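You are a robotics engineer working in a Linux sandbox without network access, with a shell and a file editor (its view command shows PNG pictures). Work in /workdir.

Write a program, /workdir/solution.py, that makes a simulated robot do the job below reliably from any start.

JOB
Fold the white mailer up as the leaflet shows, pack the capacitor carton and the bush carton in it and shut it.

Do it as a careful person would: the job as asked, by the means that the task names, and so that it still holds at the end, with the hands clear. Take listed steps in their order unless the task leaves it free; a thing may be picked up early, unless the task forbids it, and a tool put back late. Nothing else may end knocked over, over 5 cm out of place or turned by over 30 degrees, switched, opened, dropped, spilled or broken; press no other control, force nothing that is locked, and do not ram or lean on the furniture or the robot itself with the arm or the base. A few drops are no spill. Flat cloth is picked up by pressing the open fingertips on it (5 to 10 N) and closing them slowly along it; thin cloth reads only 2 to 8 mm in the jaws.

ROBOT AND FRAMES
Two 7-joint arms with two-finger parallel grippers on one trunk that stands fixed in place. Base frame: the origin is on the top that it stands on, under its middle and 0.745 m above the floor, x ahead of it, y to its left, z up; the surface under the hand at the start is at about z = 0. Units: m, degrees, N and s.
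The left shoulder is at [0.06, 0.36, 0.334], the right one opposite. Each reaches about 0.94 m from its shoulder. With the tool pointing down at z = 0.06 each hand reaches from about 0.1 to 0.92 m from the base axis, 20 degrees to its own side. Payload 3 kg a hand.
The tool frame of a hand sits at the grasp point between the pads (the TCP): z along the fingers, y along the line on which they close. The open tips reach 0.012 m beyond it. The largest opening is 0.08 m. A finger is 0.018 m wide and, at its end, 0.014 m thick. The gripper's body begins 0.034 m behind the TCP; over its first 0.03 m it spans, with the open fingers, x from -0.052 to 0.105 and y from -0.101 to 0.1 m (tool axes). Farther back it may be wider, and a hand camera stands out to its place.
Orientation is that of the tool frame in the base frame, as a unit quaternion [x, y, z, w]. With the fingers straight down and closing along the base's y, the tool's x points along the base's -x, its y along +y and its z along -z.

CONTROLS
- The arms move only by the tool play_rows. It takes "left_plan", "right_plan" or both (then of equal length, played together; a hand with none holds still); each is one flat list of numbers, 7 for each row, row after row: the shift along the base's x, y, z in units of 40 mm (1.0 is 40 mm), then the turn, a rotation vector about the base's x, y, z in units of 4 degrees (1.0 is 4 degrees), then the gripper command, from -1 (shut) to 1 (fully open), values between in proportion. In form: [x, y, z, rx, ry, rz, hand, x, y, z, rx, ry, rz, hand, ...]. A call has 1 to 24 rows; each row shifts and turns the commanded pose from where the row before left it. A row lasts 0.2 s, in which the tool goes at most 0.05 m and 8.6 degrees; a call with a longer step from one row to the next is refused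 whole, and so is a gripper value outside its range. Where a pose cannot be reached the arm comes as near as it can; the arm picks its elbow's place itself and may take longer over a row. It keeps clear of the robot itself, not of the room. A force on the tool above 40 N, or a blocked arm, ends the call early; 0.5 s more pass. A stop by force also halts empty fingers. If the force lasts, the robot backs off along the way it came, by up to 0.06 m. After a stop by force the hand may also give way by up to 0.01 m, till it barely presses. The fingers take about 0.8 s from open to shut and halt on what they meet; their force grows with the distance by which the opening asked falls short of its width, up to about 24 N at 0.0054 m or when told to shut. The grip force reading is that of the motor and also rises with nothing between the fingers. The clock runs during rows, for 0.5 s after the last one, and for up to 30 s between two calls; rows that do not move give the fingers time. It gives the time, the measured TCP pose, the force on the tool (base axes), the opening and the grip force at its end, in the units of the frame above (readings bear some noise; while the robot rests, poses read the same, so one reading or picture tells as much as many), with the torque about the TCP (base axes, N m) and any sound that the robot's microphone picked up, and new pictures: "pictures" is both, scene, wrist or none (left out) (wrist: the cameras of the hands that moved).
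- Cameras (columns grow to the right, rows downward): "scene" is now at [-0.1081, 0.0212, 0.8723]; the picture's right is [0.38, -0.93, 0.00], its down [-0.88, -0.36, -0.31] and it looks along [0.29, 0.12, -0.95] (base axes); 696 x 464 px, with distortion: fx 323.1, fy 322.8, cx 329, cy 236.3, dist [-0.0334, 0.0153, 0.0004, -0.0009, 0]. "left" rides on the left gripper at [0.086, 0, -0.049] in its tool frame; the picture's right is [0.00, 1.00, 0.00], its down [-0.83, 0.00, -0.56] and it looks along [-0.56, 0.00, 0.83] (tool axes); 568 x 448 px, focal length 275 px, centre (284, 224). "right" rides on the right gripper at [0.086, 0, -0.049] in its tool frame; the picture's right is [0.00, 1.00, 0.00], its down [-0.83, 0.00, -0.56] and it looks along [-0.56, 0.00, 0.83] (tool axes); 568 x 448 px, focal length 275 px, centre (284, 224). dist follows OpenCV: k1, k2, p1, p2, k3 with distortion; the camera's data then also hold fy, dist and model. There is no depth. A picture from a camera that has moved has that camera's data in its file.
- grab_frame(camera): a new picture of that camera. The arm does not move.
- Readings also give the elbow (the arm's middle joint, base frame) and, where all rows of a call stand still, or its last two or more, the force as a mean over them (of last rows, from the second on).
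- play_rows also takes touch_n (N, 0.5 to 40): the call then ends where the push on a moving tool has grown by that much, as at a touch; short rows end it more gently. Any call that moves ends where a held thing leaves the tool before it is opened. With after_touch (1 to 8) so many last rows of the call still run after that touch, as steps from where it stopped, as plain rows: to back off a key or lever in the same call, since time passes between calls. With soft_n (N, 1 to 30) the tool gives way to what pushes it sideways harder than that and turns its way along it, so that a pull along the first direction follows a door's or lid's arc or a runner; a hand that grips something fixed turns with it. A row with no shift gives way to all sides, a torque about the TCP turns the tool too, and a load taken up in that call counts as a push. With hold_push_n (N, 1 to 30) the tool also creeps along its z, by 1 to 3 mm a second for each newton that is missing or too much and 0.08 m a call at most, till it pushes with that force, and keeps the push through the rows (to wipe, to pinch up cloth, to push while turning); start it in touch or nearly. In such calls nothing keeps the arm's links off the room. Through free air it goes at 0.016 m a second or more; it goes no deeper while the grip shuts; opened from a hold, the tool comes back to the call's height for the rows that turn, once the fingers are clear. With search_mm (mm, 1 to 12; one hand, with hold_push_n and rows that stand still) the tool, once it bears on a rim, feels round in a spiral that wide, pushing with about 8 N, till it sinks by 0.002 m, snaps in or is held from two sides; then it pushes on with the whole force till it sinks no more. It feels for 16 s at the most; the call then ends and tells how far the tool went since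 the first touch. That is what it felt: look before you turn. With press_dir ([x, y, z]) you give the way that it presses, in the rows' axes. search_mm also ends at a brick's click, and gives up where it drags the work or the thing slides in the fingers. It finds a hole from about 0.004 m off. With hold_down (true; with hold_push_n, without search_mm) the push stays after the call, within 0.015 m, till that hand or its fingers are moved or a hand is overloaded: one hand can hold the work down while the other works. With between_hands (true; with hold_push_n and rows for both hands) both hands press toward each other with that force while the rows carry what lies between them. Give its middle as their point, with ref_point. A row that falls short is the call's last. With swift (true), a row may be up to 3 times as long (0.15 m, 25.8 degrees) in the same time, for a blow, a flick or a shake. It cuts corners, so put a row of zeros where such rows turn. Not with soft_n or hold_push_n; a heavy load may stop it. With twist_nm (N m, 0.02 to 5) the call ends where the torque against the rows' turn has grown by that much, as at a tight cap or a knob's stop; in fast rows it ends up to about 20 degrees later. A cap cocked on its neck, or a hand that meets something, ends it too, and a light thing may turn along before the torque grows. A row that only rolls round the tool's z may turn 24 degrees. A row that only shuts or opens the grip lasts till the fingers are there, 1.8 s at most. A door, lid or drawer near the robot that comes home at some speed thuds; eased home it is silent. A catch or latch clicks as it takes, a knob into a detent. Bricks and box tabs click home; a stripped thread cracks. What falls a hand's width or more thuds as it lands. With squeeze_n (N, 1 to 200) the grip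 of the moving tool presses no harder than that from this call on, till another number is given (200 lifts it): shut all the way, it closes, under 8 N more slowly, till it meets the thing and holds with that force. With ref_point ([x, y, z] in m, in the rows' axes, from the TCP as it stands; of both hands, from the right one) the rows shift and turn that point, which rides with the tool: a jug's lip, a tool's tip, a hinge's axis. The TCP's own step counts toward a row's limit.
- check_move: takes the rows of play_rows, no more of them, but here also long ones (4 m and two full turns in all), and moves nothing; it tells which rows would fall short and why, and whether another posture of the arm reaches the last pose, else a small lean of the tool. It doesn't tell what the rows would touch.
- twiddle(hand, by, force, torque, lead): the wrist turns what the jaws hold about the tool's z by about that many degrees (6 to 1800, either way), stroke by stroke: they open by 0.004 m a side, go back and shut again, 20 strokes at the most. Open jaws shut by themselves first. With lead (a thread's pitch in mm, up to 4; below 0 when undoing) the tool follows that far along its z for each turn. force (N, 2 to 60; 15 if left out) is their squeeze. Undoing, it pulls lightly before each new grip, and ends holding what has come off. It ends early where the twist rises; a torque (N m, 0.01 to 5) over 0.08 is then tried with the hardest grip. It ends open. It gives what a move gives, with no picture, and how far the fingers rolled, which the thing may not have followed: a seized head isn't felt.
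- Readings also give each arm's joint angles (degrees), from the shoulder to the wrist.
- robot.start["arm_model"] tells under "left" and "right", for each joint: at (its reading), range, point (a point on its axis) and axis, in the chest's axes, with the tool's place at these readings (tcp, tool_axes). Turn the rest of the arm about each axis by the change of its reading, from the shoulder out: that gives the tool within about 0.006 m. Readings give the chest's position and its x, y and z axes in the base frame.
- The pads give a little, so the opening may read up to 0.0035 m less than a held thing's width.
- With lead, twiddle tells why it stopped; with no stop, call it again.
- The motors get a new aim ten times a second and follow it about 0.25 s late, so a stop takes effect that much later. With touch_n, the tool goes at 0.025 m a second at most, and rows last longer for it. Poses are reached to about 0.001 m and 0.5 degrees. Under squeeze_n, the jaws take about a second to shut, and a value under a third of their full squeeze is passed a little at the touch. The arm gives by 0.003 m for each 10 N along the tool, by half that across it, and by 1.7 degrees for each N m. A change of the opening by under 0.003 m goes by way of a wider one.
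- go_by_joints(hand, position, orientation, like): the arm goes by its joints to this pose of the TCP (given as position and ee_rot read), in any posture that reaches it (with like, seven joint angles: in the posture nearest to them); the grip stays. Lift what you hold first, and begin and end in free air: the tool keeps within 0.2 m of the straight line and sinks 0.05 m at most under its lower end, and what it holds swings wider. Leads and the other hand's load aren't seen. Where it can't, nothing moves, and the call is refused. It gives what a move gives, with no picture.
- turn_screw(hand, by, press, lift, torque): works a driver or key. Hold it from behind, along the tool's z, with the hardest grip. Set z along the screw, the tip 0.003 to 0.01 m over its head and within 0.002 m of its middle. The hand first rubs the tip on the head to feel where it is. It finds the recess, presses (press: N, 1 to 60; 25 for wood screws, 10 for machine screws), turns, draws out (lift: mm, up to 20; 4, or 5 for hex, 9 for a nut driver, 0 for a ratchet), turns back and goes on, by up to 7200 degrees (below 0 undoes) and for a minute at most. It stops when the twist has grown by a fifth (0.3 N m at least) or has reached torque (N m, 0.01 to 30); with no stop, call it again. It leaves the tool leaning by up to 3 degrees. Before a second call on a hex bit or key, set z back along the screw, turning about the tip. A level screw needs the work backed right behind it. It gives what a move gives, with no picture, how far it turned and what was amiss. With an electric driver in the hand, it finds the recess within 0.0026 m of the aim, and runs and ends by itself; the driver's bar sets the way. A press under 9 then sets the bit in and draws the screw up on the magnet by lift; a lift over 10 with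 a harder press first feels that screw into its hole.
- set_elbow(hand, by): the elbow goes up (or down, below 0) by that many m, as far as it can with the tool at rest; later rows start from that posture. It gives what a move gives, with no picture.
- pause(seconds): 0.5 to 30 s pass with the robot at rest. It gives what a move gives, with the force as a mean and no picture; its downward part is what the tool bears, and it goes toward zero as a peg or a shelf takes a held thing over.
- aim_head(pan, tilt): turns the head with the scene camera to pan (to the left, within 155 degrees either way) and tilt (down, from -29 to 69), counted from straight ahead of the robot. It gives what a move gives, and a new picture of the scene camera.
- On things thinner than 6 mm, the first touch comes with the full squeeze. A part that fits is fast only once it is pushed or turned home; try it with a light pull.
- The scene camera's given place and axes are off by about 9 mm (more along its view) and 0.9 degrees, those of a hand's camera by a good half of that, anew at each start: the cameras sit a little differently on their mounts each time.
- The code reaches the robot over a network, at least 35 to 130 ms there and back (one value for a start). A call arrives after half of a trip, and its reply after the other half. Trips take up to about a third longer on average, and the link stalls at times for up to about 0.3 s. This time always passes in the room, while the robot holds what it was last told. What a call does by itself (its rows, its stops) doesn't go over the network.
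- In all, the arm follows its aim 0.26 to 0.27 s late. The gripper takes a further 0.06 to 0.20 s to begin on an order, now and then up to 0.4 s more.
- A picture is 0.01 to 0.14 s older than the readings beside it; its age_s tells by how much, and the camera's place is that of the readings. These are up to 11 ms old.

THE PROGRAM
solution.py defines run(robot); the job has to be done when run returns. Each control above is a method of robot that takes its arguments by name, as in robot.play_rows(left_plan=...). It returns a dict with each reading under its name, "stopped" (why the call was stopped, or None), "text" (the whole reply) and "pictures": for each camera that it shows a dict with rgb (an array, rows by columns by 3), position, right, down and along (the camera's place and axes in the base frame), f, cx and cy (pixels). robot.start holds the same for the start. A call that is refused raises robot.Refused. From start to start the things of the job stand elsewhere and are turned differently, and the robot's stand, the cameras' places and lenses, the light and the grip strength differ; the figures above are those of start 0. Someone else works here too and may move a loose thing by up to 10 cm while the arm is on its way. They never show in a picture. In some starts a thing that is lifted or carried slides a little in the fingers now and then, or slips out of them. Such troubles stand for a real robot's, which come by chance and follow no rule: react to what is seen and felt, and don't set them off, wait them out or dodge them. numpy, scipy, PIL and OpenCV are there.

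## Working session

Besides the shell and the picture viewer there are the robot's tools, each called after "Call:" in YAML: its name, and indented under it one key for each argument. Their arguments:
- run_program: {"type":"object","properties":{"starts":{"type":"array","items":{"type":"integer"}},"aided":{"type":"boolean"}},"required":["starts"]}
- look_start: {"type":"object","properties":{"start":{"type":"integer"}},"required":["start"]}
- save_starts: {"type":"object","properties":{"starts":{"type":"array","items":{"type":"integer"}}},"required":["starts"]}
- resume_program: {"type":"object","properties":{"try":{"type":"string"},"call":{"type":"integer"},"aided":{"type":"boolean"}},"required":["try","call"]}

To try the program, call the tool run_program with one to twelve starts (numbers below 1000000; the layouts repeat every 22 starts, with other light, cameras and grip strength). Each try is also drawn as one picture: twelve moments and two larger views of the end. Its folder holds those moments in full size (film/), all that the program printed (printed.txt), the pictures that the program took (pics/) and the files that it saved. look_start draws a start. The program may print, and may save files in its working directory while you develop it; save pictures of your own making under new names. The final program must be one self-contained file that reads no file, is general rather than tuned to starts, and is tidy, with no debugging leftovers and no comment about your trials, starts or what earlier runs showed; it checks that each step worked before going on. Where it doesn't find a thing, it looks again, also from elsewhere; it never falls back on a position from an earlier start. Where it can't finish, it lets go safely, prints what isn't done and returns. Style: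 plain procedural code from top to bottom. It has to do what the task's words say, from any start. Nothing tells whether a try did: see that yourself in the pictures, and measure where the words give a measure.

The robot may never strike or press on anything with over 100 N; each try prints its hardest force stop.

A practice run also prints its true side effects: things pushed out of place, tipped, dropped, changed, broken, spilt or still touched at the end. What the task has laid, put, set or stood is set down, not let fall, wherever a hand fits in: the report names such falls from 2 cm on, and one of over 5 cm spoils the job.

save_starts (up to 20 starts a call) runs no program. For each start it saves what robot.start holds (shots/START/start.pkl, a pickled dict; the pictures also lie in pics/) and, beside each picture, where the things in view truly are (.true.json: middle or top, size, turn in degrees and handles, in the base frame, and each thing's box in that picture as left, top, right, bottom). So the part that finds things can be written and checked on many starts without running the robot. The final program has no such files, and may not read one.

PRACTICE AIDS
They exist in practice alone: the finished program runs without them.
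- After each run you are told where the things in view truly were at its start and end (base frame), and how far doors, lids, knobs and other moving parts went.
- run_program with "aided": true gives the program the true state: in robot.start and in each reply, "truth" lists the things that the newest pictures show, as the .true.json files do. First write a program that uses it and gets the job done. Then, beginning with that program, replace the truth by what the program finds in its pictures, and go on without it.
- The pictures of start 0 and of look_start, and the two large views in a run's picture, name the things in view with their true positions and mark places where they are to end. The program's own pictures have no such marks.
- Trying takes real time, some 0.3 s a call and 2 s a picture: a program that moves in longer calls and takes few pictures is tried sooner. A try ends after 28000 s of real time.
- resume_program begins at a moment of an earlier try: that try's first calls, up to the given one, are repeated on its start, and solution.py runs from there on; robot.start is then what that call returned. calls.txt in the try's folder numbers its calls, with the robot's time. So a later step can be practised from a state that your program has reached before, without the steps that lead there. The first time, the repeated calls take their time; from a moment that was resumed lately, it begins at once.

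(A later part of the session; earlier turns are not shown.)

```bash
cd /workdir; ls; ls dev; cat b.sh l.sh q.sh k.sh; wc dev/*.py; cat dev/lib1.py
```

```text
b.sh
dev
k.sh
l.sh
pics
q.sh
runs
shots
solution.py
start0
kin.py
layouts.py
lib0.py
lib1.py
m084.py
mont.py
pk.py
post.py
s1.py
s2.py
s3.py
sim.py
t1.py
t2.py
t3.py
t4.py
vis.py
#!/bin/bash
cat dev/lib1.py dev/s1.py dev/s2.py dev/t1.py dev/t2.py dev/t3.py dev/t4.py > solution.py; cat >> solution.py
#!/bin/bash
( cat dev/lib1.py dev/s1.py dev/s2.py dev/t1.py dev/t2.py dev/t3.py dev/t4.py; cat <<'F'
import sys; sys.path.insert(0,'/workdir/dev'); from sim import Sim
def show(h,tag='',J=False): print(tag,'F',force(h),f"w{measured(h)[6]:.0f}",angles(),*([np.round(S['r'][h+'_joint angles']).astype(int).tolist()] if J else []),'::',S['robot'].contacts())
def draw(*a,**k): S['robot'].draw(*a,**k)
F
cat; echo "if S['robot'].views: S['robot'].write()" ) > /tmp/loc.py; cd /tmp; python3 loc.py
#!/bin/bash
/workdir/l.sh | sed 's/ @.*tilt [0-9]*//; s/ F \[[^]]*\]//; s/ [a-z]*=-\?[12] / /g; s/ [a-z]*=-\?[12] / /g; s/, / /g'
#!/bin/bash
( echo "Sim.kin=True; angles=lambda:''"; cat ) | /workdir/q.sh | sed 's/:: *//; s/  */ /g' | cut -c1-130
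   29   116  1709 dev/kin.py
   28   103  2000 dev/layouts.py
   87   567  4704 dev/lib0.py
  197  1605 13003 dev/lib1.py
   13    42   826 dev/m084.py
   11    40   532 dev/mont.py
    8    52   557 dev/pk.py
   17    51   922 dev/post.py
   10    59   655 dev/s1.py
   51   169  3282 dev/s2.py
   29    74  1517 dev/s3.py
  141   774 13112 dev/sim.py
   38   120  2738 dev/t1.py
   19    57  1718 dev/t2.py
  130   458  8802 dev/t3.py
  251   918 22519 dev/t4.py
   27    82  1644 dev/vis.py
 1086  5287 80240 total
import numpy as np, json, pickle, time
from scipy.spatial.transform import Rotation as Rot
np.set_printoptions(precision=1, suppress=True, linewidth=220)
S = {}
AM = {'left': {'at': [2.14, -30.61, -0.38, 147.1, -0.21, 63.51, 1.91], 'range': [[-164.0, 164.0], [-99.0, 99.0], [-164.0, 164.0], [6.0, 174.0], [-164.0, 164.0], [-33.0, 179.0], [-209.0, 119.0]], 'point': [[0.06, 0.36, 0.0], [0.06, 0.36, 0.0], [-0.1008, 0.366, 0.272], [-0.0298, 0.3639, 0.314], [0.3505, 0.3515, 0.2165], [0.3505, 0.3515, 0.2165], [0.4384, 0.3486, 0.1095]], 'axis': [[0.0, 0.0, -1.0], [0.0373, 0.9993, 0.0], [0.5088, -0.019, -0.8607], [0.0316, 0.9995, -0.0033], [-0.8945, 0.0298, 0.4462], [0.0333, 0.9994, 0.0], [0.0001, 0.0, 1.0]], 'slides': [False, False, False, False, False, False, False], 'tcp': [0.4384, 0.3486, 0.0095], 'tool_axes': [[-1.0, 0.0001, 0.0001], [0.0001, 1.0, 0.0], [-0.0001, 0.0, -1.0]]}, 'right': {'at': [34.18, 1.69, 4.97, 120.91, -0.18, 57.41, 39.24], 'range': [[-164.0, 164.0], [-99.0, 99.0], [-164.0, 164.0], [6.0, 174.0], [-164.0, 164.0], [-33.0, 179.0], [-209.0, 119.0]], 'point': [[0.06, -0.36, 0.0], [0.06, -0.36, 0.0], [0.0677, -0.3548, 0.3159], [0.1316, -0.3027, 0.3135], [0.4168, -0.0701, 0.1762], [0.4168, -0.0701, 0.1762], [0.4849, -0.0144, 0.0692]], 'axis': [[0.0, 0.0, 1.0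], [-0.5618, 0.8273, 0.0], [0.0243, 0.0165, 0.9996], [-0.6314, 0.7755, 0.0025], [0.6525, 0.533, -0.5386], [-0.6326, 0.7745, 0.0], [0.0001, 0.0, -1.0]], 'slides': [False, False, False, False, False, False, False], 'tcp': [0.4849, -0.0144, -0.0308], 'tool_axes': [[-1.0, -0.0001, -0.0001], [-0.0001, 1.0, 0.0], [0.0001, 0.0, -1.0]]}}
HANDS = ('left', 'right')
SIDE = {'left': 1, 'right': -1}
TIP = 12.3
class Stop(Exception): pass
def run(robot):
    begin(robot)
    try: main()
    except Stop: pass
def sind(a): return np.sin(np.radians(a))
def cosd(a): return np.cos(np.radians(a))
def wrap(a): return (a+180) % 360-180
def Rz(a): return Rot.from_euler('z', a, degrees=True).as_matrix()
def axes(q): return Rot.from_rotvec([-q[5], q[4], 0], degrees=True).as_matrix()@Rz(q[3])@np.diag([1., -1, -1])
def tcp(q): return (np.asarray(q[:3])-axes(q)[:, 2]*TIP)/1000
def measured(h, near=None):
    r = S['r']; R = Rot.from_quat(r[h+'_ee_rot']).as_matrix(); up = -R[:, 2]
    lean = up[:2]/max(np.hypot(*up[:2]), 1e-9)*np.degrees(np.arctan2(np.hypot(*up[:2]), up[2]))
    x = Rot.from_rotvec([lean[1], -lean[0], 0], degrees=True).apply(R[:, 0])
    near = S['c'][h][3] if near is None else near
    return np.r_[np.array(r[h+'_position'])*1000+R[:, 2]*TIP, near+wrap(np.degrees(np.arctan2(x[1], x[0]))-near), lean, r[h+'_width']*1000]
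def begin(robot):
    S['robot'] = robot; S['T'] = {}; S['swing'] = {h: 0 for h in HANDS}; S['model'] = robot.start.get('arm_model', AM)
    note(robot.start); S['r'] = robot.pause(seconds=0.5); note(S['r']); S['c'] = {}
    for h in HANDS:
        j = S['r'][h+'_joint angles']
        S['c'][h] = measured(h, SIDE[h]*(180-j[0]-j[2]+j[4]+j[6]))
        if S['r'][h+'_finger_force'] > 4: S['c'][h][6] = 0
    locate()
def note(r):
    S['seen'] = set()
    for t in r.get('truth', []):
        n = t['name'].replace('white mailer ', ''); o = S['T'].get(n, t); S['T'][n] = t; S['seen'].add(n)
        if 'now' not in t and 'centre' in t and n != 'white mailer' and np.linalg.norm(np.subtract(o['centre'], t['centre'])) > .003: print('   MOVED', n, o['centre'], t['centre'])
def locate():
    t = S['T']['white mailer']; S['box'] = np.array([t['centre'][0]*1000, t['centre'][1]*1000, wrap(t['yaw']-90)]); return S['box']
NAMES = [('F', 'front wall'), ('B', 'back wall'), ('lid', 'lid'), ('tuck', 'tuck flap'), ('|+ fe', 'right front ear'), ('be', 'right back ear'), ('o', 'right outer wall'), ('t', 'right wall top'), ('i', 'right inner wall'), ('w', 'right lid wing'),
         ('|- fe', 'left front ear'), ('be', 'left back ear'), ('o', 'left outer wall'), ('t', 'left wall top'), ('i', 'left inner wall'), ('w', 'left lid wing')]
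def angles():
    T = S['T']; m = T['white mailer']; out = []
    for a, n in NAMES:
        if n in S['seen'] and abs(T[n]['now']) > 0.6: out.append(f"{a}={T[n]['now']:.0f}")
        elif a[0] == '|': out.append(a[:2])
    return ' '.join(out)+f" @{np.array(m['centre'])*1000} {wrap(m['yaw']-90):.0f} tilt {m.get('tilt')}"+('' if 'white mailer' in S['seen'] else '?')
def B(x, y, z, az, lx=0, ly=0, gap=0, by=(0, 0, 0)):
    """hand pose in the base frame that puts the tool point `by` (from the fingertip centre, tool axes) at a box point"""
    bx, by_, yaw = S['box']; R = Rz(yaw)
    q = np.r_[R@[x, y, z]+[bx, by_, 0], az+yaw, (R@[lx, ly, 0])[:2], gap]
    q[:3] -= axes(q)@by
    return q
def inbox(q):
    bx, by, yaw = S['box']; R = Rz(-yaw)
    return np.r_[R@(q[:3]-[bx, by, 0]), q[3]-yaw, (R@[q[4], q[5], 0])[:2], q[6]]
def rows(h, way, step=30, turn=7):
    q = S['c'][h]; out = []
    for w in way:
        w = np.asarray(w, float)
        ang = np.hypot(w[3]-q[3], np.hypot(*(w-q)[4:6]))
        n = int(max(1, np.ceil(np.linalg.norm(tcp(w)-tcp(q))*1000/step-1e-6), np.ceil(ang/turn)))
        out += [q+(w-q)*k/n for k in range(1, n+1)]; q = w
    return out
def play0(paths, rest=0, **kw):
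    n = max(len(v) for v in paths.values())+rest
    paths = {h: list(v)+[v[-1]]*(n-len(v)) for h, v in paths.items()}
    size = int(np.ceil(n/np.ceil(n/24)))
    for i in range(0, n, size):
        plans = {}
        for h, v in paths.items():
            flat = []
            for q in v[i:i+size]:
                q0 = S['c'][h]
                flat += [*((tcp(q)-tcp(q0))/0.04), *(Rot.from_matrix(axes(q)@axes(q0).T).as_rotvec(degrees=True)/4), np.clip(q[6]/40-1, -1, 1)]
                S['c'][h] = np.array(q)
            plans[h+'_plan'] = [float(x) for x in flat]
        S['r'] = S['robot'].play_rows(**plans, **kw); note(S['r'])
        open('texts.txt','a').write(S['r']['text']+'\n====\n')
        odd = [l for l in S['r']['text'].split('\n') if any(w in l for w in ('short', 'sound', 'leant', 'click', 'heard', 'stopped'))]
        odd = [l[:200] for l in odd if 'as much as was asked' not in l]
        if odd: print('   !!', odd)
        if S['r']['stopped'] or 'out of reach' in S['r']['text']:
            if 'out of reach' in S['r']['text'] or 'blocked' in S['r']['text']:
                for h in paths: show(h, f"ABORT at {measured(h)}", True)
                raise Stop
            for h in paths: S['c'][h][:6] = measured(h)[:6]
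            return False
    for h in paths:
        e = measured(h)[:3]-S['c'][h][:3]
        if np.linalg.norm(e) > 5+np.linalg.norm(force(h))/1.5: print('   resync', h, e); S['c'][h][:3] += e
    return True
def go(h, *way, step=30, turn=7, rest=0, **kw): return play({h: rows(h, way, step, turn)}, rest, **kw)
def up(q, z):
    q = np.array(q); q[2] = z; return q
def alter(h, **kw):
    q = S['c'][h].copy()
    for k, v in kw.items(): q[['x', 'y', 'z', 'az', 'lx', 'ly', 'gap'].index(k)] = v
    return q
def joints(h, q, like=None):
    kw = {} if like is None else {'like': [float(v) for v in like]}
    S['r'] = S['robot'].go_by_joints(hand=h, position=[float(v) for v in tcp(q)], orientation=[float(v) for v in Rot.from_matrix(axes(q)).as_quat()], **kw); note(S['r'])
    S['c'][h][:6] = q[:6]
    if S['r']['stopped']: print('   !!', S['r']['stopped']); S['c'][h][:6] = measured(h)[:6]; show(h, 'ABORT', True); raise Stop
def grab(h):
    r = S['robot'].grab_frame(camera=h); note(r); return r
def force(h): return Rz(-S['box'][2])@np.array(S['r'].get(h+'_mean force', S['r'][h+'_ft_force']))
def show(h, tag='', J=False):
    m = measured(h)
    print(tag, h[0], inbox(m)[:3], 'e', (inbox(m)-inbox(S['c'][h]))[:3], 'F', force(h), f'w{m[6]:.0f}', angles(), *(['J', np.round(S['r'][h+'_joint angles']).astype(int)] if J else []))
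def chain(h, j):
    m = S['model'][h]; A = np.array(m['axis']); P = np.array(m['point']); R = np.eye(3); t = np.array(S['r']['chest position'], float)
    for i, Q in enumerate(Rot.from_rotvec(A*np.subtract(j, m['at'])[:, None], degrees=True).as_matrix()):
        p = P[i].copy(); P[i] = R@p+t; A[i] = R@A[i]; R = R@Q; t = P[i]-R@p
    return R@m['tcp']+t, R@np.array(m['tool_axes']).T, P, A
def forward(h, j): return chain(h, j)[:2]
def jacobian(p, P, A): return np.vstack([np.cross(A, p-P).T, .3*A.T])
def solve(h, q, j):
    j = np.array(j, float)
    for k in range(30):
        p, R, P, A = chain(h, j); e = np.r_[tcp(q)-p, .3*Rot.from_matrix(axes(q)@R.T).as_rotvec()]
        if np.linalg.norm(e) < 2e-4: break
        d = np.degrees(np.linalg.lstsq(jacobian(p, P, A), e, rcond=1e-3)[0]); j += d*min(1, 12/np.abs(d).max())
    return j
def strain(h, j): return np.array([j[4]-S['swing'][h], .5*j[2], 2*max(abs(j[2])-60, 0), 12*max(j[3]-172, 0), 4*max(-29-j[5], 0)])
def eased(h, q, j, steps=4):
    j = np.array(j, float)
    for k in range(steps):
        p, R, P, A = chain(h, j); e = np.degrees(np.r_[tcp(q)-p, .3*Rot.from_matrix(axes(q)@R.T).as_rotvec()]); s = strain(h, j)
        G = np.array([strain(h, j+u)-s for u in np.eye(7)]).T
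        d = np.linalg.lstsq(np.vstack([1000*jacobian(p, P, A), G, .5*np.eye(7)]), np.r_[1000*e, -s, np.zeros(7)], rcond=None)[0]; j += d*min(1, 12/np.abs(d).max())
    return solve(h, q, j)
def hop(h, q, to):
    j = np.array(S['r'][h+'_joint angles']); q0 = S['c'][h].copy(); n = int(np.abs(to-j).max()/30)+1
    try:
        for t in np.arange(1, n+1)/n: joints(h, q0+(q-q0)*t, solve(h, q0+(q-q0)*t, j+(to-j)*t))
    except S['robot'].Refused as e: print('   hop refused', str(e)[:100]); play0({h: rows(h, [q])})
def canon(h, q):
    s = SIDE[h]; swing = S['swing'][h]; j1 = -s*np.degrees(np.arctan2(q[1]-360*s, q[0]-60)); E = np.eye(7)
    j = np.array([j1, 10, 0, 140, swing, 30, s*q[3]-180+j1-swing])
    for k in range(40):
        p, R, P, A = chain(h, j); A[:3] = np.eye(3); P[:3] = P[1]
        e = np.degrees(np.r_[tcp(q)-p, .3*Rot.from_matrix(axes(q)@R.T).as_rotvec()])
        w = np.array([1, 2.5, 12*(j[3] > 172), 6*(j[5] < -29)])
        G = np.array([E[4], A[3, 1]*E[0]-A[3, 0]*E[1], E[3], E[5]])*w[:, None]
        miss = np.array([swing-j[4], -np.degrees(A[3, 2]), 172-j[3], -29-j[5]])*w
        d = np.linalg.lstsq(np.vstack([3000*jacobian(p, P, A), G, .7*E]), np.r_[3000*e, miss, np.zeros(7)], rcond=None)[0]; d *= min(1, 12/np.abs(d).max())
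        a, b, c = (Rot.from_rotvec(d[:3], degrees=True)*Rot.from_euler('ZYZ', j[:3]*[-s, 1, -s], degrees=True)).as_euler('ZYZ', degrees=True)*[-s, 1, -s]
        j = np.r_[(a, b, c) if abs(c) < 90 else (wrap(a+180), -b, wrap(c+180)), j[3:]+d[3:]]
        if np.abs(d).max() < .1: break
    return j
def settle(h, swing=None):
    if swing is not None: S['swing'][h] = swing
    q = S['c'][h].copy(); hop(h, q, canon(h, q))
def glide(h, *way, swing=None):
    if swing is not None: S['swing'][h] = swing
    for q in way:
        q = np.array(q, float)
        if abs(q[6]-S['c'][h][6]) > 1: go(h, alter(h, gap=q[6]))
        hop(h, q, canon(h, q))
def play(paths, rest=0, guard=None, **kw):
    guard = S.get('guard', False) if guard is None else guard
    n = max(len(v) for v in paths.values()); paths = {h: list(v)+[v[-1]]*(n-len(v)) for h, v in paths.items()}
    free = {h: S['r'][h+'_joint angles'] for h in paths}; best = dict(free)
    for i in range(n if guard else 0):
        free = {h: solve(h, v[i], free[h]) for h, v in paths.items()}; best = {h: eased(h, v[i], best[h]) for h, v in paths.items()}
        bad = [h for h in paths if np.linalg.norm(strain(h, free[h])) > max(35, 18+np.linalg.norm(strain(h, best[h])))]
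        if bad:
            if i and not play0({h: v[:i] for h, v in paths.items()}, **kw): return False
            for h in bad:
                if len(paths) == 1: hop(h, paths[h][i], best[h])
                else: settle(h)
            if i == 0 and len(paths) > 1: return play0({h: v[:1] for h, v in paths.items()}, **kw) and (n == 1 or play({h: v[1:] for h, v in paths.items()}, rest, **kw))
            return play({h: v[min(i+(len(paths) == 1), n-1):] for h, v in paths.items()}, rest, i < n-1, **kw)
    return play0(paths, rest, **kw)
def posture(h, j, az):
    p, R = forward(h, j)
    S['r'] = S['robot'].go_by_joints(hand=h, position=[float(v) for v in p], orientation=[float(v) for v in Rot.from_matrix(R).as_quat()], like=[float(v) for v in j]); note(S['r'])
    if S['r']['stopped']: print('   !!', S['r']['stopped'])
    S['c'][h][:6] = measured(h, az)[:6]
def fly(h, q, swing=None):
    if swing is not None: S['swing'][h] = swing
    q = np.array(q, float); joints(h, q, canon(h, q))
def can(h, *way):
    q0 = S['c'][h]; flat = []
    for q in way:
        q = np.array(q, float)
        flat += [*((tcp(q)-tcp(q0))/0.04), *(Rot.from_matrix(axes(q)@axes(q0).T).as_rotvec(degrees=True)/4), np.clip(q[6]/40-1, -1, 1)]; q0 = q
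    t = S['robot'].check_move(**{h+'_plan': [float(v) for v in flat]})['text']; S['why'] = t
    return 'short by' not in t
def limit(f, good, bad, n=6):
    for k in range(n):
        m = (good+bad)/2
        if f(m): good = m
        else: bad = m
    return round(good)
```

```bash
cd /workdir; cat dev/s1.py dev/s2.py dev/t1.py dev/t2.py dev/t3.py dev/m084.py
```

```text
def slot(s, f, z, gap): return B(0, 81*s, z, 90*f, ly=-35*f, gap=gap, by=(-9,0,0))
def place(goals, s=1, f=1):
    h='left'; locate()
    go(h, slot(s,f,120,41)); go(h, slot(s,f,7,41), step=20); go(h, slot(s,f,-0.5,41), step=1.5, rest=1); go(h, slot(s,f,-0.5,0), rest=3, squeeze_n=200); show(h,'slot',True)
    way=[]
    for g in goals:
        b0=S['box'].copy(); d=np.array(g)-b0; n=int(max(np.hypot(*d[:2])/12, abs(d[2])/4))+1
        for k in range(1,n+1): S['box']=b0+d*k/n; way.append(slot(s,f,0.3,0))
    go(h,*way,rest=2); show(h,'placed',True)
    go(h, slot(s,f,0.3,41), rest=1); go(h, slot(s,f,8,41), step=3); go(h, slot(s,f,60,41)); locate()
def lift(h, hinge, out, L, top, over=4, step=5, z0=-0.3, az=None, stops=(), lean=0, leave=True, side=-4):
    e=np.array([cosd(out),sind(out)]); az=out if az is None else az; s=np.sign(cosd(az-out))
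    def P(a,r,z=z0): return B(*(np.array(hinge)+r*cosd(a)*e),z+0.98+r*sind(a),az,*(lean*a/top*e+side*np.array([-e[1],e[0]])),gap=0,by=(-9*s,0,0))
    go(h,P(0,L+4,70)); go(h,P(0,L+4,6)); go(h,P(0,L+4,0.2),step=1.2,rest=1); go(h,P(0,L,0.2),P(0,L-over),step=1.2,rest=1); show(h,'push',True)
    a=0
    for b in (*stops,top):
        go(h,*[P(l,L-over) for l in np.linspace(a,b,int(np.ceil((b-a)/step))+1)[1:]]); show(h,b); a=b
    if leave: go(h,P(top,L+15),step=5,rest=1); show(h,'rest')
def wall(a,gap,y=26,r=18,az=90): return B(52.5+r*cosd(a),y,1.5+r*sind(a),az,lx=90-a,gap=gap)
def carry(h,f,goals):
    way=[]
    for g in goals:
        b0=S['box'].copy(); d=np.array(g)-b0; n=int(max(np.hypot(*d[:2])/15, abs(d[2])/5))+1
        for k in range(1,n+1): S['box']=b0+d*k/n; way.append(f())
    go(h,*way,rest=1)
LOW=[340,-220,100,-180,0,0,80]
PARK={'right':[480,-380,330,-180,0,0,80],'left':[480,300,330,90,0,0,80]}
def front():
    A,H='left','right'
    fly(H,[330,-60,200,-160,0,0,80]); go(H, B(-32,0,60,-180,gap=80), B(-32,0,7,-180,-4,gap=80)); go(H,B(-32,0,2,-180,-4,gap=80), B(-31,-1.5,-6,-180,-4,gap=80), step=1.2, rest=2); show(H,'hold',True)
    fly(A,[390,50,200,21,0,0,0])
    lift(A,(52.5,26),0,58.5,75,over=6,lean=8)
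    go(A,[400,120,200,21,0,0,80])
    go(H,B(-32,0,20,-180,gap=80),step=5); go(H,B(0,0,80,-180,gap=80),[290,-140,100,-170,0,0,80],LOW)
def front2():
    A,H='left','right'
    locate()
    fly(A,B(90,26,130,90,gap=80)); go(A,B(70,26,60,90,gap=80),B(70,26,11,90,gap=80))
    go(A,B(64,26,13,90,gap=30),wall(90,0,r=18),step=2.5,rest=2); show(A,'grip')
    go(A,*[wall(b,0,r=20) for b in (100,110,122)],rest=1); show(A,120,True)
    go(A,*[wall(b,0,r=20) for b in (115,105)]); show(A,'back')
    carry(A,lambda:wall(105,0,r=21),[(240,-125,0),(285,-140,0)]); show(A,'carry',True)
    go(A,wall(102,80,r=21),rest=2); go(A,wall(102,80,r=110)); locate(); show(A,'free')
def hold(h,x,y,az,gap=80,z=-5,lx=0,ly=0,by=(0,0,0)):
    P=lambda z:B(x,y,z,az,lx,ly,gap,by)
    go(h,P(110),P(8)); go(h,P(z),step=1.2,rest=2); show(h,'hold',True)
def unhold(h,z=100):
    go(h,alter(h,z=S['c'][h][2]+15),step=4); go(h,alter(h,z=z))
def tilt(a,lam,gap=0,y=60,r=20): return B(-52.5+105*cosd(a)-r*sind(lam),y,1.5+105*sind(a)+r*cosd(lam),90,lx=-lam,gap=gap)
def front2():
    A,H='left','right'
    locate()
    fly(A,B(90,60,130,90,gap=80)); go(A,B(70,60,60,90,gap=80),B(70,60,11,90,gap=80))
    go(A,B(64,60,13,90,gap=30),tilt(0,0,r=18),step=2.5,rest=2); show(A,'grip')
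    go(A,tilt(0,10,r=19)); carry(A,lambda:tilt(0,10,r=19),[(245,-70,0)]); show(A,'carry',True); locate()
    P=lambda z:B(-88,-20,z,-180,-4,gap=80)
    go(H,[260,-155,70,-180,0,0,80],[220,-150,40,-180,0,0,80],[165,-120,20,-180,0,0,80],P(8)); go(H,P(-3),step=1.2,rest=2); show(H,'hold',True)
    for a0,a1 in ((0,20),(20,45),(45,65),(65,30)):
        go(A,*[tilt(a,10-a/6.5) for a in np.linspace(a0,a1,6)[1:]],rest=1); show(A,a1); print(force(H))
    go(H,P(15),step=4); grab('scene'); raise Stop
    carry(A,lambda:tilt(30,5),[(255,-135,0)]); go(A,*[tilt(a,5) for a in (20,10,0)]); show(A,'down',True)
def front():
    A,H='left','right'
    go(A,up(S['c'][A],150)); fly(A,[400,60,220,20,0,0,0])
    P=lambda z,x=-38:B(x,28,z,-180,4,gap=80)
    fly(H,[330,-90,170,-180,0,0,80]); go(H,[250,-100,90,-180,0,0,80],P(40),P(7)); go(H,P(2),P(-6,-37),step=1.2,rest=2,guard=False); show(H,'hold',True); locate()
    go(A,B(130,28,130,0))
    lift(A,(52.5,28),0,58.5,70,over=6,lean=8)
    def Q(a,r=48,off=0): return B(52.5+r*cosd(a)+(1.5+off)*sind(a),28,1.5+r*sind(a)-(1.5+off)*cosd(a),0,np.interp(a,[50,100,130],[0,30,42]),0,0,by=(-9,0,0))
    go(A,B(125,28,60,0),B(120,28,20,0)); 
    go(A,*[Q(a,off=o) for a,o in ((45,8),(60,6),(75,5),(90,4))],step=8); show(A,90)
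    for a in (105,120,130): go(A,Q(a,off=1),step=6,rest=1); show(A,a)
    S['robot'].pause(seconds=25); go(A,Q(105,off=1),Q(80,off=5),B(120,28,70,0,10),step=10); show(A,'rest')
    go(A,[400,60,220,20,0,0,0])
def shove(goal):
    H='right'
    go(H,B(-38,28,6,-180,4,gap=80),step=4); show(H,'unloaded'); go(H,B(30,0,6,-180,0,gap=80)); show(H,'near'); P=lambda:B(42.5,0,5,-180,0,gap=80); go(H,P(),step=2); show(H,'at')
    way=[]; b0=S['box'].copy(); d=np.array(goal)-b0
    for k in range(1,21): S['box']=b0+d*k/20; way.append(P())
    go(H,*way,rest=1); show(H,'shoved',True); locate()
def press(H,x,y,az,z0=9):
    P=lambda z:B(x,y,z,az,4*cosd(az),4*sind(az),80)
    go(H,alter(H,z=max(z0,S['c'][H][2])),step=4); go(H,P(z0)); go(H,P(9)); go(H,P(-6),step=1.2,rest=2,guard=False); show(H,'hold'); locate()
def press(H,x,y,az,z0=9,z=-5):
    P=lambda z:B(x,y,z,az,4*cosd(az),4*sind(az),80)
    go(H,alter(H,z=max(z0,S['c'][H][2])),step=4); go(H,P(z0)); go(H,P(9)); go(H,P(z),step=1.2,rest=2,guard=False); show(H,'hold',True); locate()
def flip(dx=84,dy=-15):
    h,H='left','right'; y=20
    P=lambda z,x=-66:B(x,y,z,-180,4,gap=80)
    go(H,alter(H,z=S['c'][H][2]+15),step=4); go(H,P(9)); go(H,P(-4),step=1.2,rest=2,guard=False); show(H,'hold',True); locate()
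    def Q(a,r,d=0): return B(-52.5+r*cosd(a),y,1.7+r*sind(a)-d,0,np.interp(a,[10,47],[0,24]),-4,0,by=(-9,0,0))
    go(h,Q(0,130,-20),Q(0,125,-4)); go(h,Q(0,110),step=4); go(h,Q(0,102),step=1.2,rest=1); show(h,'push',True)
    go(h,*[Q(a,np.interp(a,[20,47],[102,105])) for a in np.linspace(0,47,20)[1:]],rest=1); show(h,47)
    go(h,Q(35,106),Q(22,106),Q(20,106)+[10,0,0,0,0,0,0],step=10); show(h,'eased'); go(h,alter(h,z=140),[290,80,170,20,0,0,80])
    go(H,P(5.5),step=3); go(H,B(30,0,5.5,-180,gap=80),step=10); R=lambda:B(42.5,0,5.5,-180,gap=80); go(H,R(),step=3); show(H,'rocked',True)
    carry(H,R,[(294,-106,0)]); go(H,B(20,0,5.5,-180,gap=80)); show(H,'shoved',True); locate()
    go(H,B(10,-126,14,-160,gap=80)); show(H,'pre',True)
    S['swing'][H]=-60; settle(H); show(H,'swivel',True)
    press(H,28,-124,-160)
def back():
    h,H='left','right'
    def P(a,az,lx,ly,y=125.5,d=14,off=0):
        r=133+(125.5-y)*0.35
        return B(-52.5-r*cosd(a),y,1.5+r*sind(a),az,lx,ly,80,by=(0,-40+off,-d))
    fly(h,[190,0,150,15,0,0,80]); go(h,P(14,12,-4,18.5,d=-30,off=15),P(14,12,-4,18.5,d=18,off=10)); show(h,'down',True)
    go(h,P(14,16,-4,18.5,d=18,off=1),P(23,20,-4,19,d=15),P(32,25,-4.5,19,d=12),step=10,rest=1); show(h,32,True)
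    go(h,P(34,45,-5,19),P(36,68,-5,19),P(40,68,-6,19,y=105),step=10,rest=1); show(h,40,True)
    f=lambda a,v:np.interp(a,[40,75,92],v)
    go(h,*[P(a,f(a,[68,85,90]),f(a,[-6,-6,2]),20,f(a,[105,108,114]),d=f(a,[14,18,22])) for a in np.linspace(40,92,12)],step=14,rest=1); show(h,92,True)
    go(h,*[wgrip(92,g) for g in (70,60,50,40,30,20,10,0)],rest=2); show(h,'grip')
def wgrip(a,gap=0,d=22,c=0,dz=0): return turned(B(-52.5,114,138.5,90,0,20,gap,by=(0,(c-1)*gap/2,-d)),(-52.5,0,1.5),[0,1,0],a-90)+[0,0,dz,0,0,0,0]
def over(goal=(224,-112,-8)):
    h,H='left','right'
    go(H,alter(H,z=12),step=5); go(H,B(30,-128,20,-160,gap=80)); S['swing'][H]=-15; settle(H); go(H,B(34,-130,45,-165,gap=80),B(40,-135,72,-170,gap=80),B(65,-160,85,-175,gap=80),[390,-300,130,-180,0,0,80]); show(H,'away',True)
    go(h,wgrip(92,dz=70)); settle(h,40); carry(h,lambda:wgrip(92,dz=70),[goal]); show(h,'carried',True)
    go(h,wgrip(105,dz=55),wgrip(115,dz=35),wgrip(125,dz=15),wgrip(135),step=12,rest=1); show(h,134,True); S['robot'].pause(seconds=25)
    go(h,wgrip(120),wgrip(105),wgrip(94),step=15,rest=1); carry(h,lambda:wgrip(94),[(248,-80,0)]); go(h,wgrip(94,80,c=1),rest=2); show(h,'open',True)
    go(h,alter(h,y=S['c'][h][1]+32,ly=0,lx=0),B(40,150,140,60,gap=80)); settle(h,0); show(h,'free',True); locate()
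def M(s,x,y,z,az=0,lx=0,ly=0,gap=0,by=(0,0,0)): return B(x,s*y,z,s*az,lx,s*ly,gap,by=(by[0],s*by[1],by[2]))
def HW(s): return ('right','left')[::s]
def fgrip(s,gap=0,a=87,r=24,out=5): return M(s,52.5+r*cosd(a),S.get('gy',-72),1.5+r*sind(a),-90,90-a,-out,gap)
def take(s):
    H,h=HW(s)
    glide(H,fgrip(s,50,86,r=100),fgrip(s,50,86,r=60),fgrip(s,50,86),swing=-30); go(H,fgrip(s,0,86),fgrip(s),rest=3); show(H,'took',True)
def IF(s): return lambda x,y,z,az=0,lx=0,ly=0,gap=80:M(s,x,y,z,az,lx,ly,gap,by=(0,gap/2+7,0))
def fear(s):
    H,h=HW(s); P=IF(s)
    glide(h,P(72,124,80,15,-4),P(72,124,30,15,-4),swing=0); go(h,P(50,126,27,10,-2),P(28,112,27),P(18,88,27),P(22,68,27),step=10,rest=1); show(h,'fe',True)
    go(h,P(18,100,27),P(18,125,50),P(18,130,80)); show(h,'rest')
def draw(*a,**k): pass
def pose(p,R,near,gap):
    u=-R[:,2]; lean=u[:2]/max(np.hypot(*u[:2]),1e-9)*np.degrees(np.arctan2(np.hypot(*u[:2]),u[2]))
    x=Rot.from_rotvec([lean[1],-lean[0],0],degrees=True).apply(R[:,0])
    return np.r_[p,near+wrap(np.degrees(np.arctan2(x[1],x[0]))-near),lean,gap]
def turned(q,at,axis,a):
    R=Rot.from_rotvec(Rz(S['box'][2])@axis*a,degrees=True).as_matrix(); c=B(*at,0)[:3]
    return pose(c+R@(q[:3]-c),R@axes(q),q[3],q[6])
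def strip(s,T=14):
    H,h=HW(s)
    G=lambda t:turned(fgrip(s,a=87-8*t/T),(0,-280*s,0),[s,0,0],t)
    def P(t,a,d=14,off=0,ly=0,gap=80): return M(s,25,-280+368*cosd(t)+123*cosd(a)+off,1.5+368*sind(t)+123*sind(a),0,0,ly,gap,by=(0,-gap/2,-d))
    go(h,M(s,30,150,150,gap=80)); go(H,*[G(t) for t in np.linspace(0,T,8)],rest=1); show(H,'rolled',True)
    go(h,P(T,T,-30,12,8),P(T,T,24,12,8)); show(h,'by',True); draw('by')
    go(h,P(T,T,22,2,8),P(T,T+8,18,0,8),P(T,35,14,0,8),step=10,rest=1); show(h,35)
    K=np.linspace(0,1,12); play({H:[G(T*(1-k)) for k in K],h:[P(T*(1-k),35+25*k,ly=8*(1-k)) for k in K]},1); show(h,60,True); draw('60')
    go(h,P(0,70,gap=50),P(0,80,gap=36),P(0,86,gap=36),step=12,rest=1); show(h,86,True)
    go(h,*[P(0,a,gap=36) for a in (70,55,40)],P(0,38,10,5,gap=36),P(0,38,-25,10,gap=36),step=20); show(h,'rest')
def roll(s,g=36):
    H,h=HW(s)
    P=lambda y,z,gap=g,ly=0:M(s,np.interp(y,[80,170],[-12,30]),y,z,0,0,ly,gap,by=(0,gap/2+14,0))
    A=lambda a,off=0:P(88+122*cosd(a)+off,122*sind(a)-9)
    go(h,P(180,92),P(202,80),A(32,12),*[A(a) for a in range(40,91,10)],step=15); show(h,90)
    go(h,P(75,105),P(60,92),step=8,rest=1); show(h,'a'); draw('a',((0,8),(35,35)))
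    go(h,P(48,76),P(42,60),step=8,rest=1); show(h,'b',True); draw('b',((0,8),(35,35)))
    go(h,P(41,40),step=6,rest=1); show(h,'c')
    go(h,P(41,20),step=6,rest=1); show(h,'d'); draw('d',((0,8),(35,35)))
    go(h,*[P(91-k-14,20,k) for k in range(g,0,-5)],P(70.5,20,0),rest=3); show(h,'pinch'); draw('pinch',((0,8),(35,35)))
def bear(s,way=None):
    H,h=HW(s); P=lambda x,y,z,az,lx,ly,gap:M(s,x,y,z,az,lx,ly,gap,by=(0,-gap/2,0))
    way=way or [(-45,121,27,45,14,14,80),(-27,108,27,25,14,12,60),(-21,88,27,5,12,12,36),(-23,66,27,-5,10,14,24)]
    glide(h,P(-50,150,75,60,10,10,80),P(-82,146,27,60,12,20,80),P(-82,120,27,60,12,20,80),swing=-10); show(h,'behind',True)
    go(h,P(-66,121,27,60,12,20,80),*[P(*w) for w in way],step=10,rest=1); show(h,'be',True); draw('be')
    go(h,P(-21,90,27,0,10,10,50),P(-15,125,27,5,10,0,80),P(0,130,80,0,0,0,80)); show(h,'rest')
def roll(s,g=36):
    H,h=HW(s)
    P=lambda y,z,gap=g,ly=0:M(s,np.interp(y,[80,170],[-8,30]),y,z,0,0,ly,gap,by=(0,gap/2+14,0))
    A=lambda a,off=0:P(88+122*cosd(a)+off,122*sind(a)-9)
    go(h,P(180,92),P(202,80),A(32,12),*[A(a) for a in range(40,91,10)],step=15); show(h,90)
    go(h,P(75,105),P(60,92),P(48,76),P(42,60),P(41,40),P(41,26),step=8,rest=1); show(h,'d',True)
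def prop(s,goal=(172,-12,14),pitch=22,F=85):
    H,h=HW(s); b0=S['box'].copy()
    T=lambda q,k:turned(q,(-52.5,0,0),[0,-1,0],pitch*k)
    S['W']=W=lambda k,g=36,z=26:T(M(s,-8,np.interp(g,[0,36],[84.5,73]),z,-6*k,12*k,4*k,g),k)
    S['G']=G=lambda k,F=F:T(fgrip(s,a=87+(F-87)*k),k); way={H:[],h:[]}
    for k in np.linspace(0,1,16): S['box']=b0+(goal-b0)*k; way[H].append(G(k*k)); way[h].append(W(k*k))
    play(way,1); show(H,'prop',True); show(h,'prop',True)
def pinch(s):
    H,h=HW(s); go(h,*[S['W'](1,g) for g in (26,21,16,11,0)],rest=3); show(h,'pinch')
def pinch(s,z=18):
    H,h=HW(s); W=S['W']; go(h,*[W(1,g,24) for g in (26,21,16)],rest=2); show(h,'near'); go(h,W(1,16,z),step=2,rest=1); show(h,'down'); go(h,W(1,11,z),rest=3); show(h,'11'); go(h,W(1,0,z),rest=3); show(h,'pinch')
def duo(fs,goal,n=16):
    b0=S['box'].copy(); way={h:[] for h in fs}
    for k in np.linspace(0,1,n+1)[1:]:
        S['box']=b0+(np.array(goal)-b0)*k
        for h in fs: way[h].append(fs[h]())
    play(way,1)
def latch(s,x=-2):
    H,h=HW(s); P=lambda y,z,gap=36:M(s,x,y,z,0,0,0,gap,by=(0,gap/2+14,0))
    go(h,P(48,76),P(42,60),step=8,rest=1); show(h,'b',True)
    go(h,P(41,40),P(41,24),step=8,rest=1); show(h,'d',True)
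    go(h,*[P(77-k,22,k) for k in (31,26,21,16)],rest=2); show(h,'near'); go(h,P(61,16,16),step=2,rest=1); show(h,'down')
    go(h,P(66,16,11),rest=3); show(h,'11'); go(h,P(71,16,0),rest=3); show(h,'pinch')
    go(h,P(53,20,36),rest=3); go(h,P(53,80,36)); show(h,'end')
def roll(s,g=36):
    H,h=HW(s)
    P=lambda y,z,gap=g,ly=0:M(s,np.interp(y,[80,170],[-2,30]),y,z,0,0,ly,gap,by=(0,gap/2+14,0))
    A=lambda a,off=0:P(88+122*cosd(a)+off,122*sind(a)-9)
    go(h,P(180,92),P(202,80),A(32,12),*[A(a) for a in range(40,91,10)],step=15); show(h,90,True)
    go(h,P(75,105),P(62,94),step=8); show(h,'a',True)
def roll(s):
    H,h=HW(s)
    def P(y,z):
        k=np.interp(y,[80,170],[0,1]); gap=36*(1-k); return M(s,-2+32*k,y,z,0,0,-6*k,gap,by=(0,gap/2+14,0))
    A=lambda a,off=0:P(88+122*cosd(a)+off,122*sind(a)-9)
    go(h,P(180,98),P(202,84),A(32,12),*[A(a) for a in range(40,91,10)],step=15); show(h,90,True)
    go(h,P(75,105),P(62,94),step=8); show(h,'a',True)
def strip(s,T=9,L=121.5):
    H,h=HW(s); U=lambda q,t=T:turned(q,(-52.5,0,0),[0,-1,0],t)
    def G(t): q=fgrip(s); q[:3]=U(fgrip(s,a=87-t),t)[:3]; return q
    def P(a,off=0,dz=0,gap=80):
        r=L-a/20; q=M(s,27,88+r*cosd(a)+off,1.5+r*sind(a),0,0,0,gap); q[:3]=U(q)[:3]; q[:3]-=axes(q)@(0,-s*gap/2,-10+dz); return q
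    go(H,G(T/2),G(T),rest=1); show(H,'raised',True)
    go(h,P(0,12,60),P(0,12),step=20); show(h,'by',True)
    go(h,P(0,3),P(0),step=2,rest=1); show(h,'on')
    go(h,*[P(a) for a in (3,6,10,15,20)],rest=1); show(h,20)
    go(h,*[P(a) for a in (25,30,35,40,45)],rest=1); show(h,45)
    go(h,*[P(a,dz=(45-a)/5,gap=g) for a,g in ((52,80),(60,70),(68,55),(76,40),(86,36))],step=12,rest=1); show(h,86,True)
    go(h,*[P(a,gap=36) for a in (70,55,40)],P(38,5,4,36),P(38,10,35,36),step=20); show(h,'rest'); go(H,G(0))
def strip(s,T=9,L=121.5):
    H,h=HW(s); U=lambda q,t=T:turned(q,(-52.5,0,0),[0,-1,0],t)
    def G(t): q=fgrip(s); q[:3]=U(fgrip(s,a=87-t),t)[:3]; return q
    def P(a,off=0,dz=0,gap=0):
        r=L-a/20; q=M(s,27,88+r*cosd(a)+off,1.5+r*sind(a),0,0,np.interp(a,[0,60],[3,0]),gap); q[:3]=U(q,6)[:3]; q[:3]-=axes(q)@(0,s*(gap/2+14),-7+dz); return q
    go(H,G(T/2),G(T),rest=1); show(H,'raised',True); locate()
    go(h,P(0,5,55),P(0,10,20),P(0,10),step=20); show(h,'by',True)
    go(h,P(0,3),P(0),step=2,rest=1); show(h,'on')
    go(h,*[P(a) for a in (3,6,10,15,20)],rest=1); show(h,20)
    go(h,*[P(a) for a in (25,30,35,40,45)],rest=1); show(h,45)
    go(h,*[P(a,dz=(45-a)/20,gap=g) for a,g in ((52,5),(60,12),(68,20),(76,28),(86,36))],step=12,rest=1); show(h,86,True)
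    go(H,G(0)); locate()
def dgrip(s,gap=0,r=13): return fgrip(s,gap,87,r,0)
def strip(s,T=70):
    H,h=HW(s); G=lambda t:turned(dgrip(s),(0,89*s,0),[-s,0,0],t)+[0,0,min(t,2),0,0,0,0]
    for a,b in ((0,20),(20,45),(45,T)): go(H,*[G(t) for t in np.linspace(a,b,6)[1:]],rest=1); show(H,b,True)
    go(H,*[G(t) for t in np.linspace(T,0,15)[1:]],rest=1); show(H,'down',True)
def sgrip(s,gap=0,z=18): return M(s,0,85,z,0,0,0,gap)
def tip(s,T=80):
    H,h=HW(s); G=lambda t:turned(sgrip(-s),(0,89*s,0),[-s,0,0],t)+[0,0,min(t,1),0,0,0,0]
    for a,b in ((0,45),(45,T)): go(H,*[G(t) for t in np.linspace(a,b,9)[1:]],rest=1); show(H,b,True)
    S['robot'].pause(seconds=10)
    go(H,*[G(t) for t in np.linspace(T,0,17)[1:]],rest=1); show(H,'down',True)
def stand(s,at=(195,80),T0=58,T=88):
    H,h=HW(s); b0=S['box'].copy(); b1=np.array([at[0],-s*at[1],0])
    def G(t,f,dz=0,k=1): S['box']=b0+(b1-b0)*k; return turned(fgrip(s),(0,88*s,0),[-s,0,0],t)+[0,0,124*sind(f)+dz,0,0,0,0]
    go(H,*[G(T0*k,T0*k,min(12,120*k),k) for k in np.linspace(0,1,16)[1:]],rest=1); show(H,'up',True)
    for a,b in ((0,.3),(.3,.6),(.6,1)): go(H,*[G(T0+(T-T0)*k,T0*(1-k),2*k) for k in np.linspace(a,b,7)],rest=1); show(H,b,True)
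    S['robot'].pause(seconds=15); show(H,'held')
    go(H,*[G(T*k,0,min(3,30*k),k) for k in np.linspace(1,0,20)[1:]],rest=1); show(H,'down',True)
def main():
    S['box']=np.array([247,-77,0.]); S['c']['left'][6]=36; s=1; H,h=HW(s)
    P=lambda y,z,gap=36,ly=0:M(s,-2,y,z,0,0,ly,gap,by=(0,gap/2+14,0))
    go(h,P(75,105),P(62,94),step=8); show(h,'a',True)
    fs={H:lambda:fgrip(1,out=0),h:lambda:P(62,94)}
    duo(fs,(175,-20,0)); show(h,'175',True); show(H,'',True)
    for x in (140,118,108): duo(fs,(x,-15,0),4); show(h,x,True); show(H,'',True)
    grab('scene')
    go(h,P(48,76),P(42,60),step=8,rest=1); show(h,'b',True)
    go(h,P(41,40),P(41,26),step=8,rest=1); show(h,'d',True)
    go(h,*[P(77-k,24,k) for k in (31,26,21,16)],rest=2); show(h,'near'); go(h,P(66,24,11),rest=3); show(h,'11')
    go(h,P(66,18,11),step=2,rest=1); show(h,'down'); go(h,P(70.5,18,0),rest=3); show(h,'pinch')
    go(h,P(52,20,36),rest=3); go(h,P(52,80,36)); show(h,'end'); grab('left')
```

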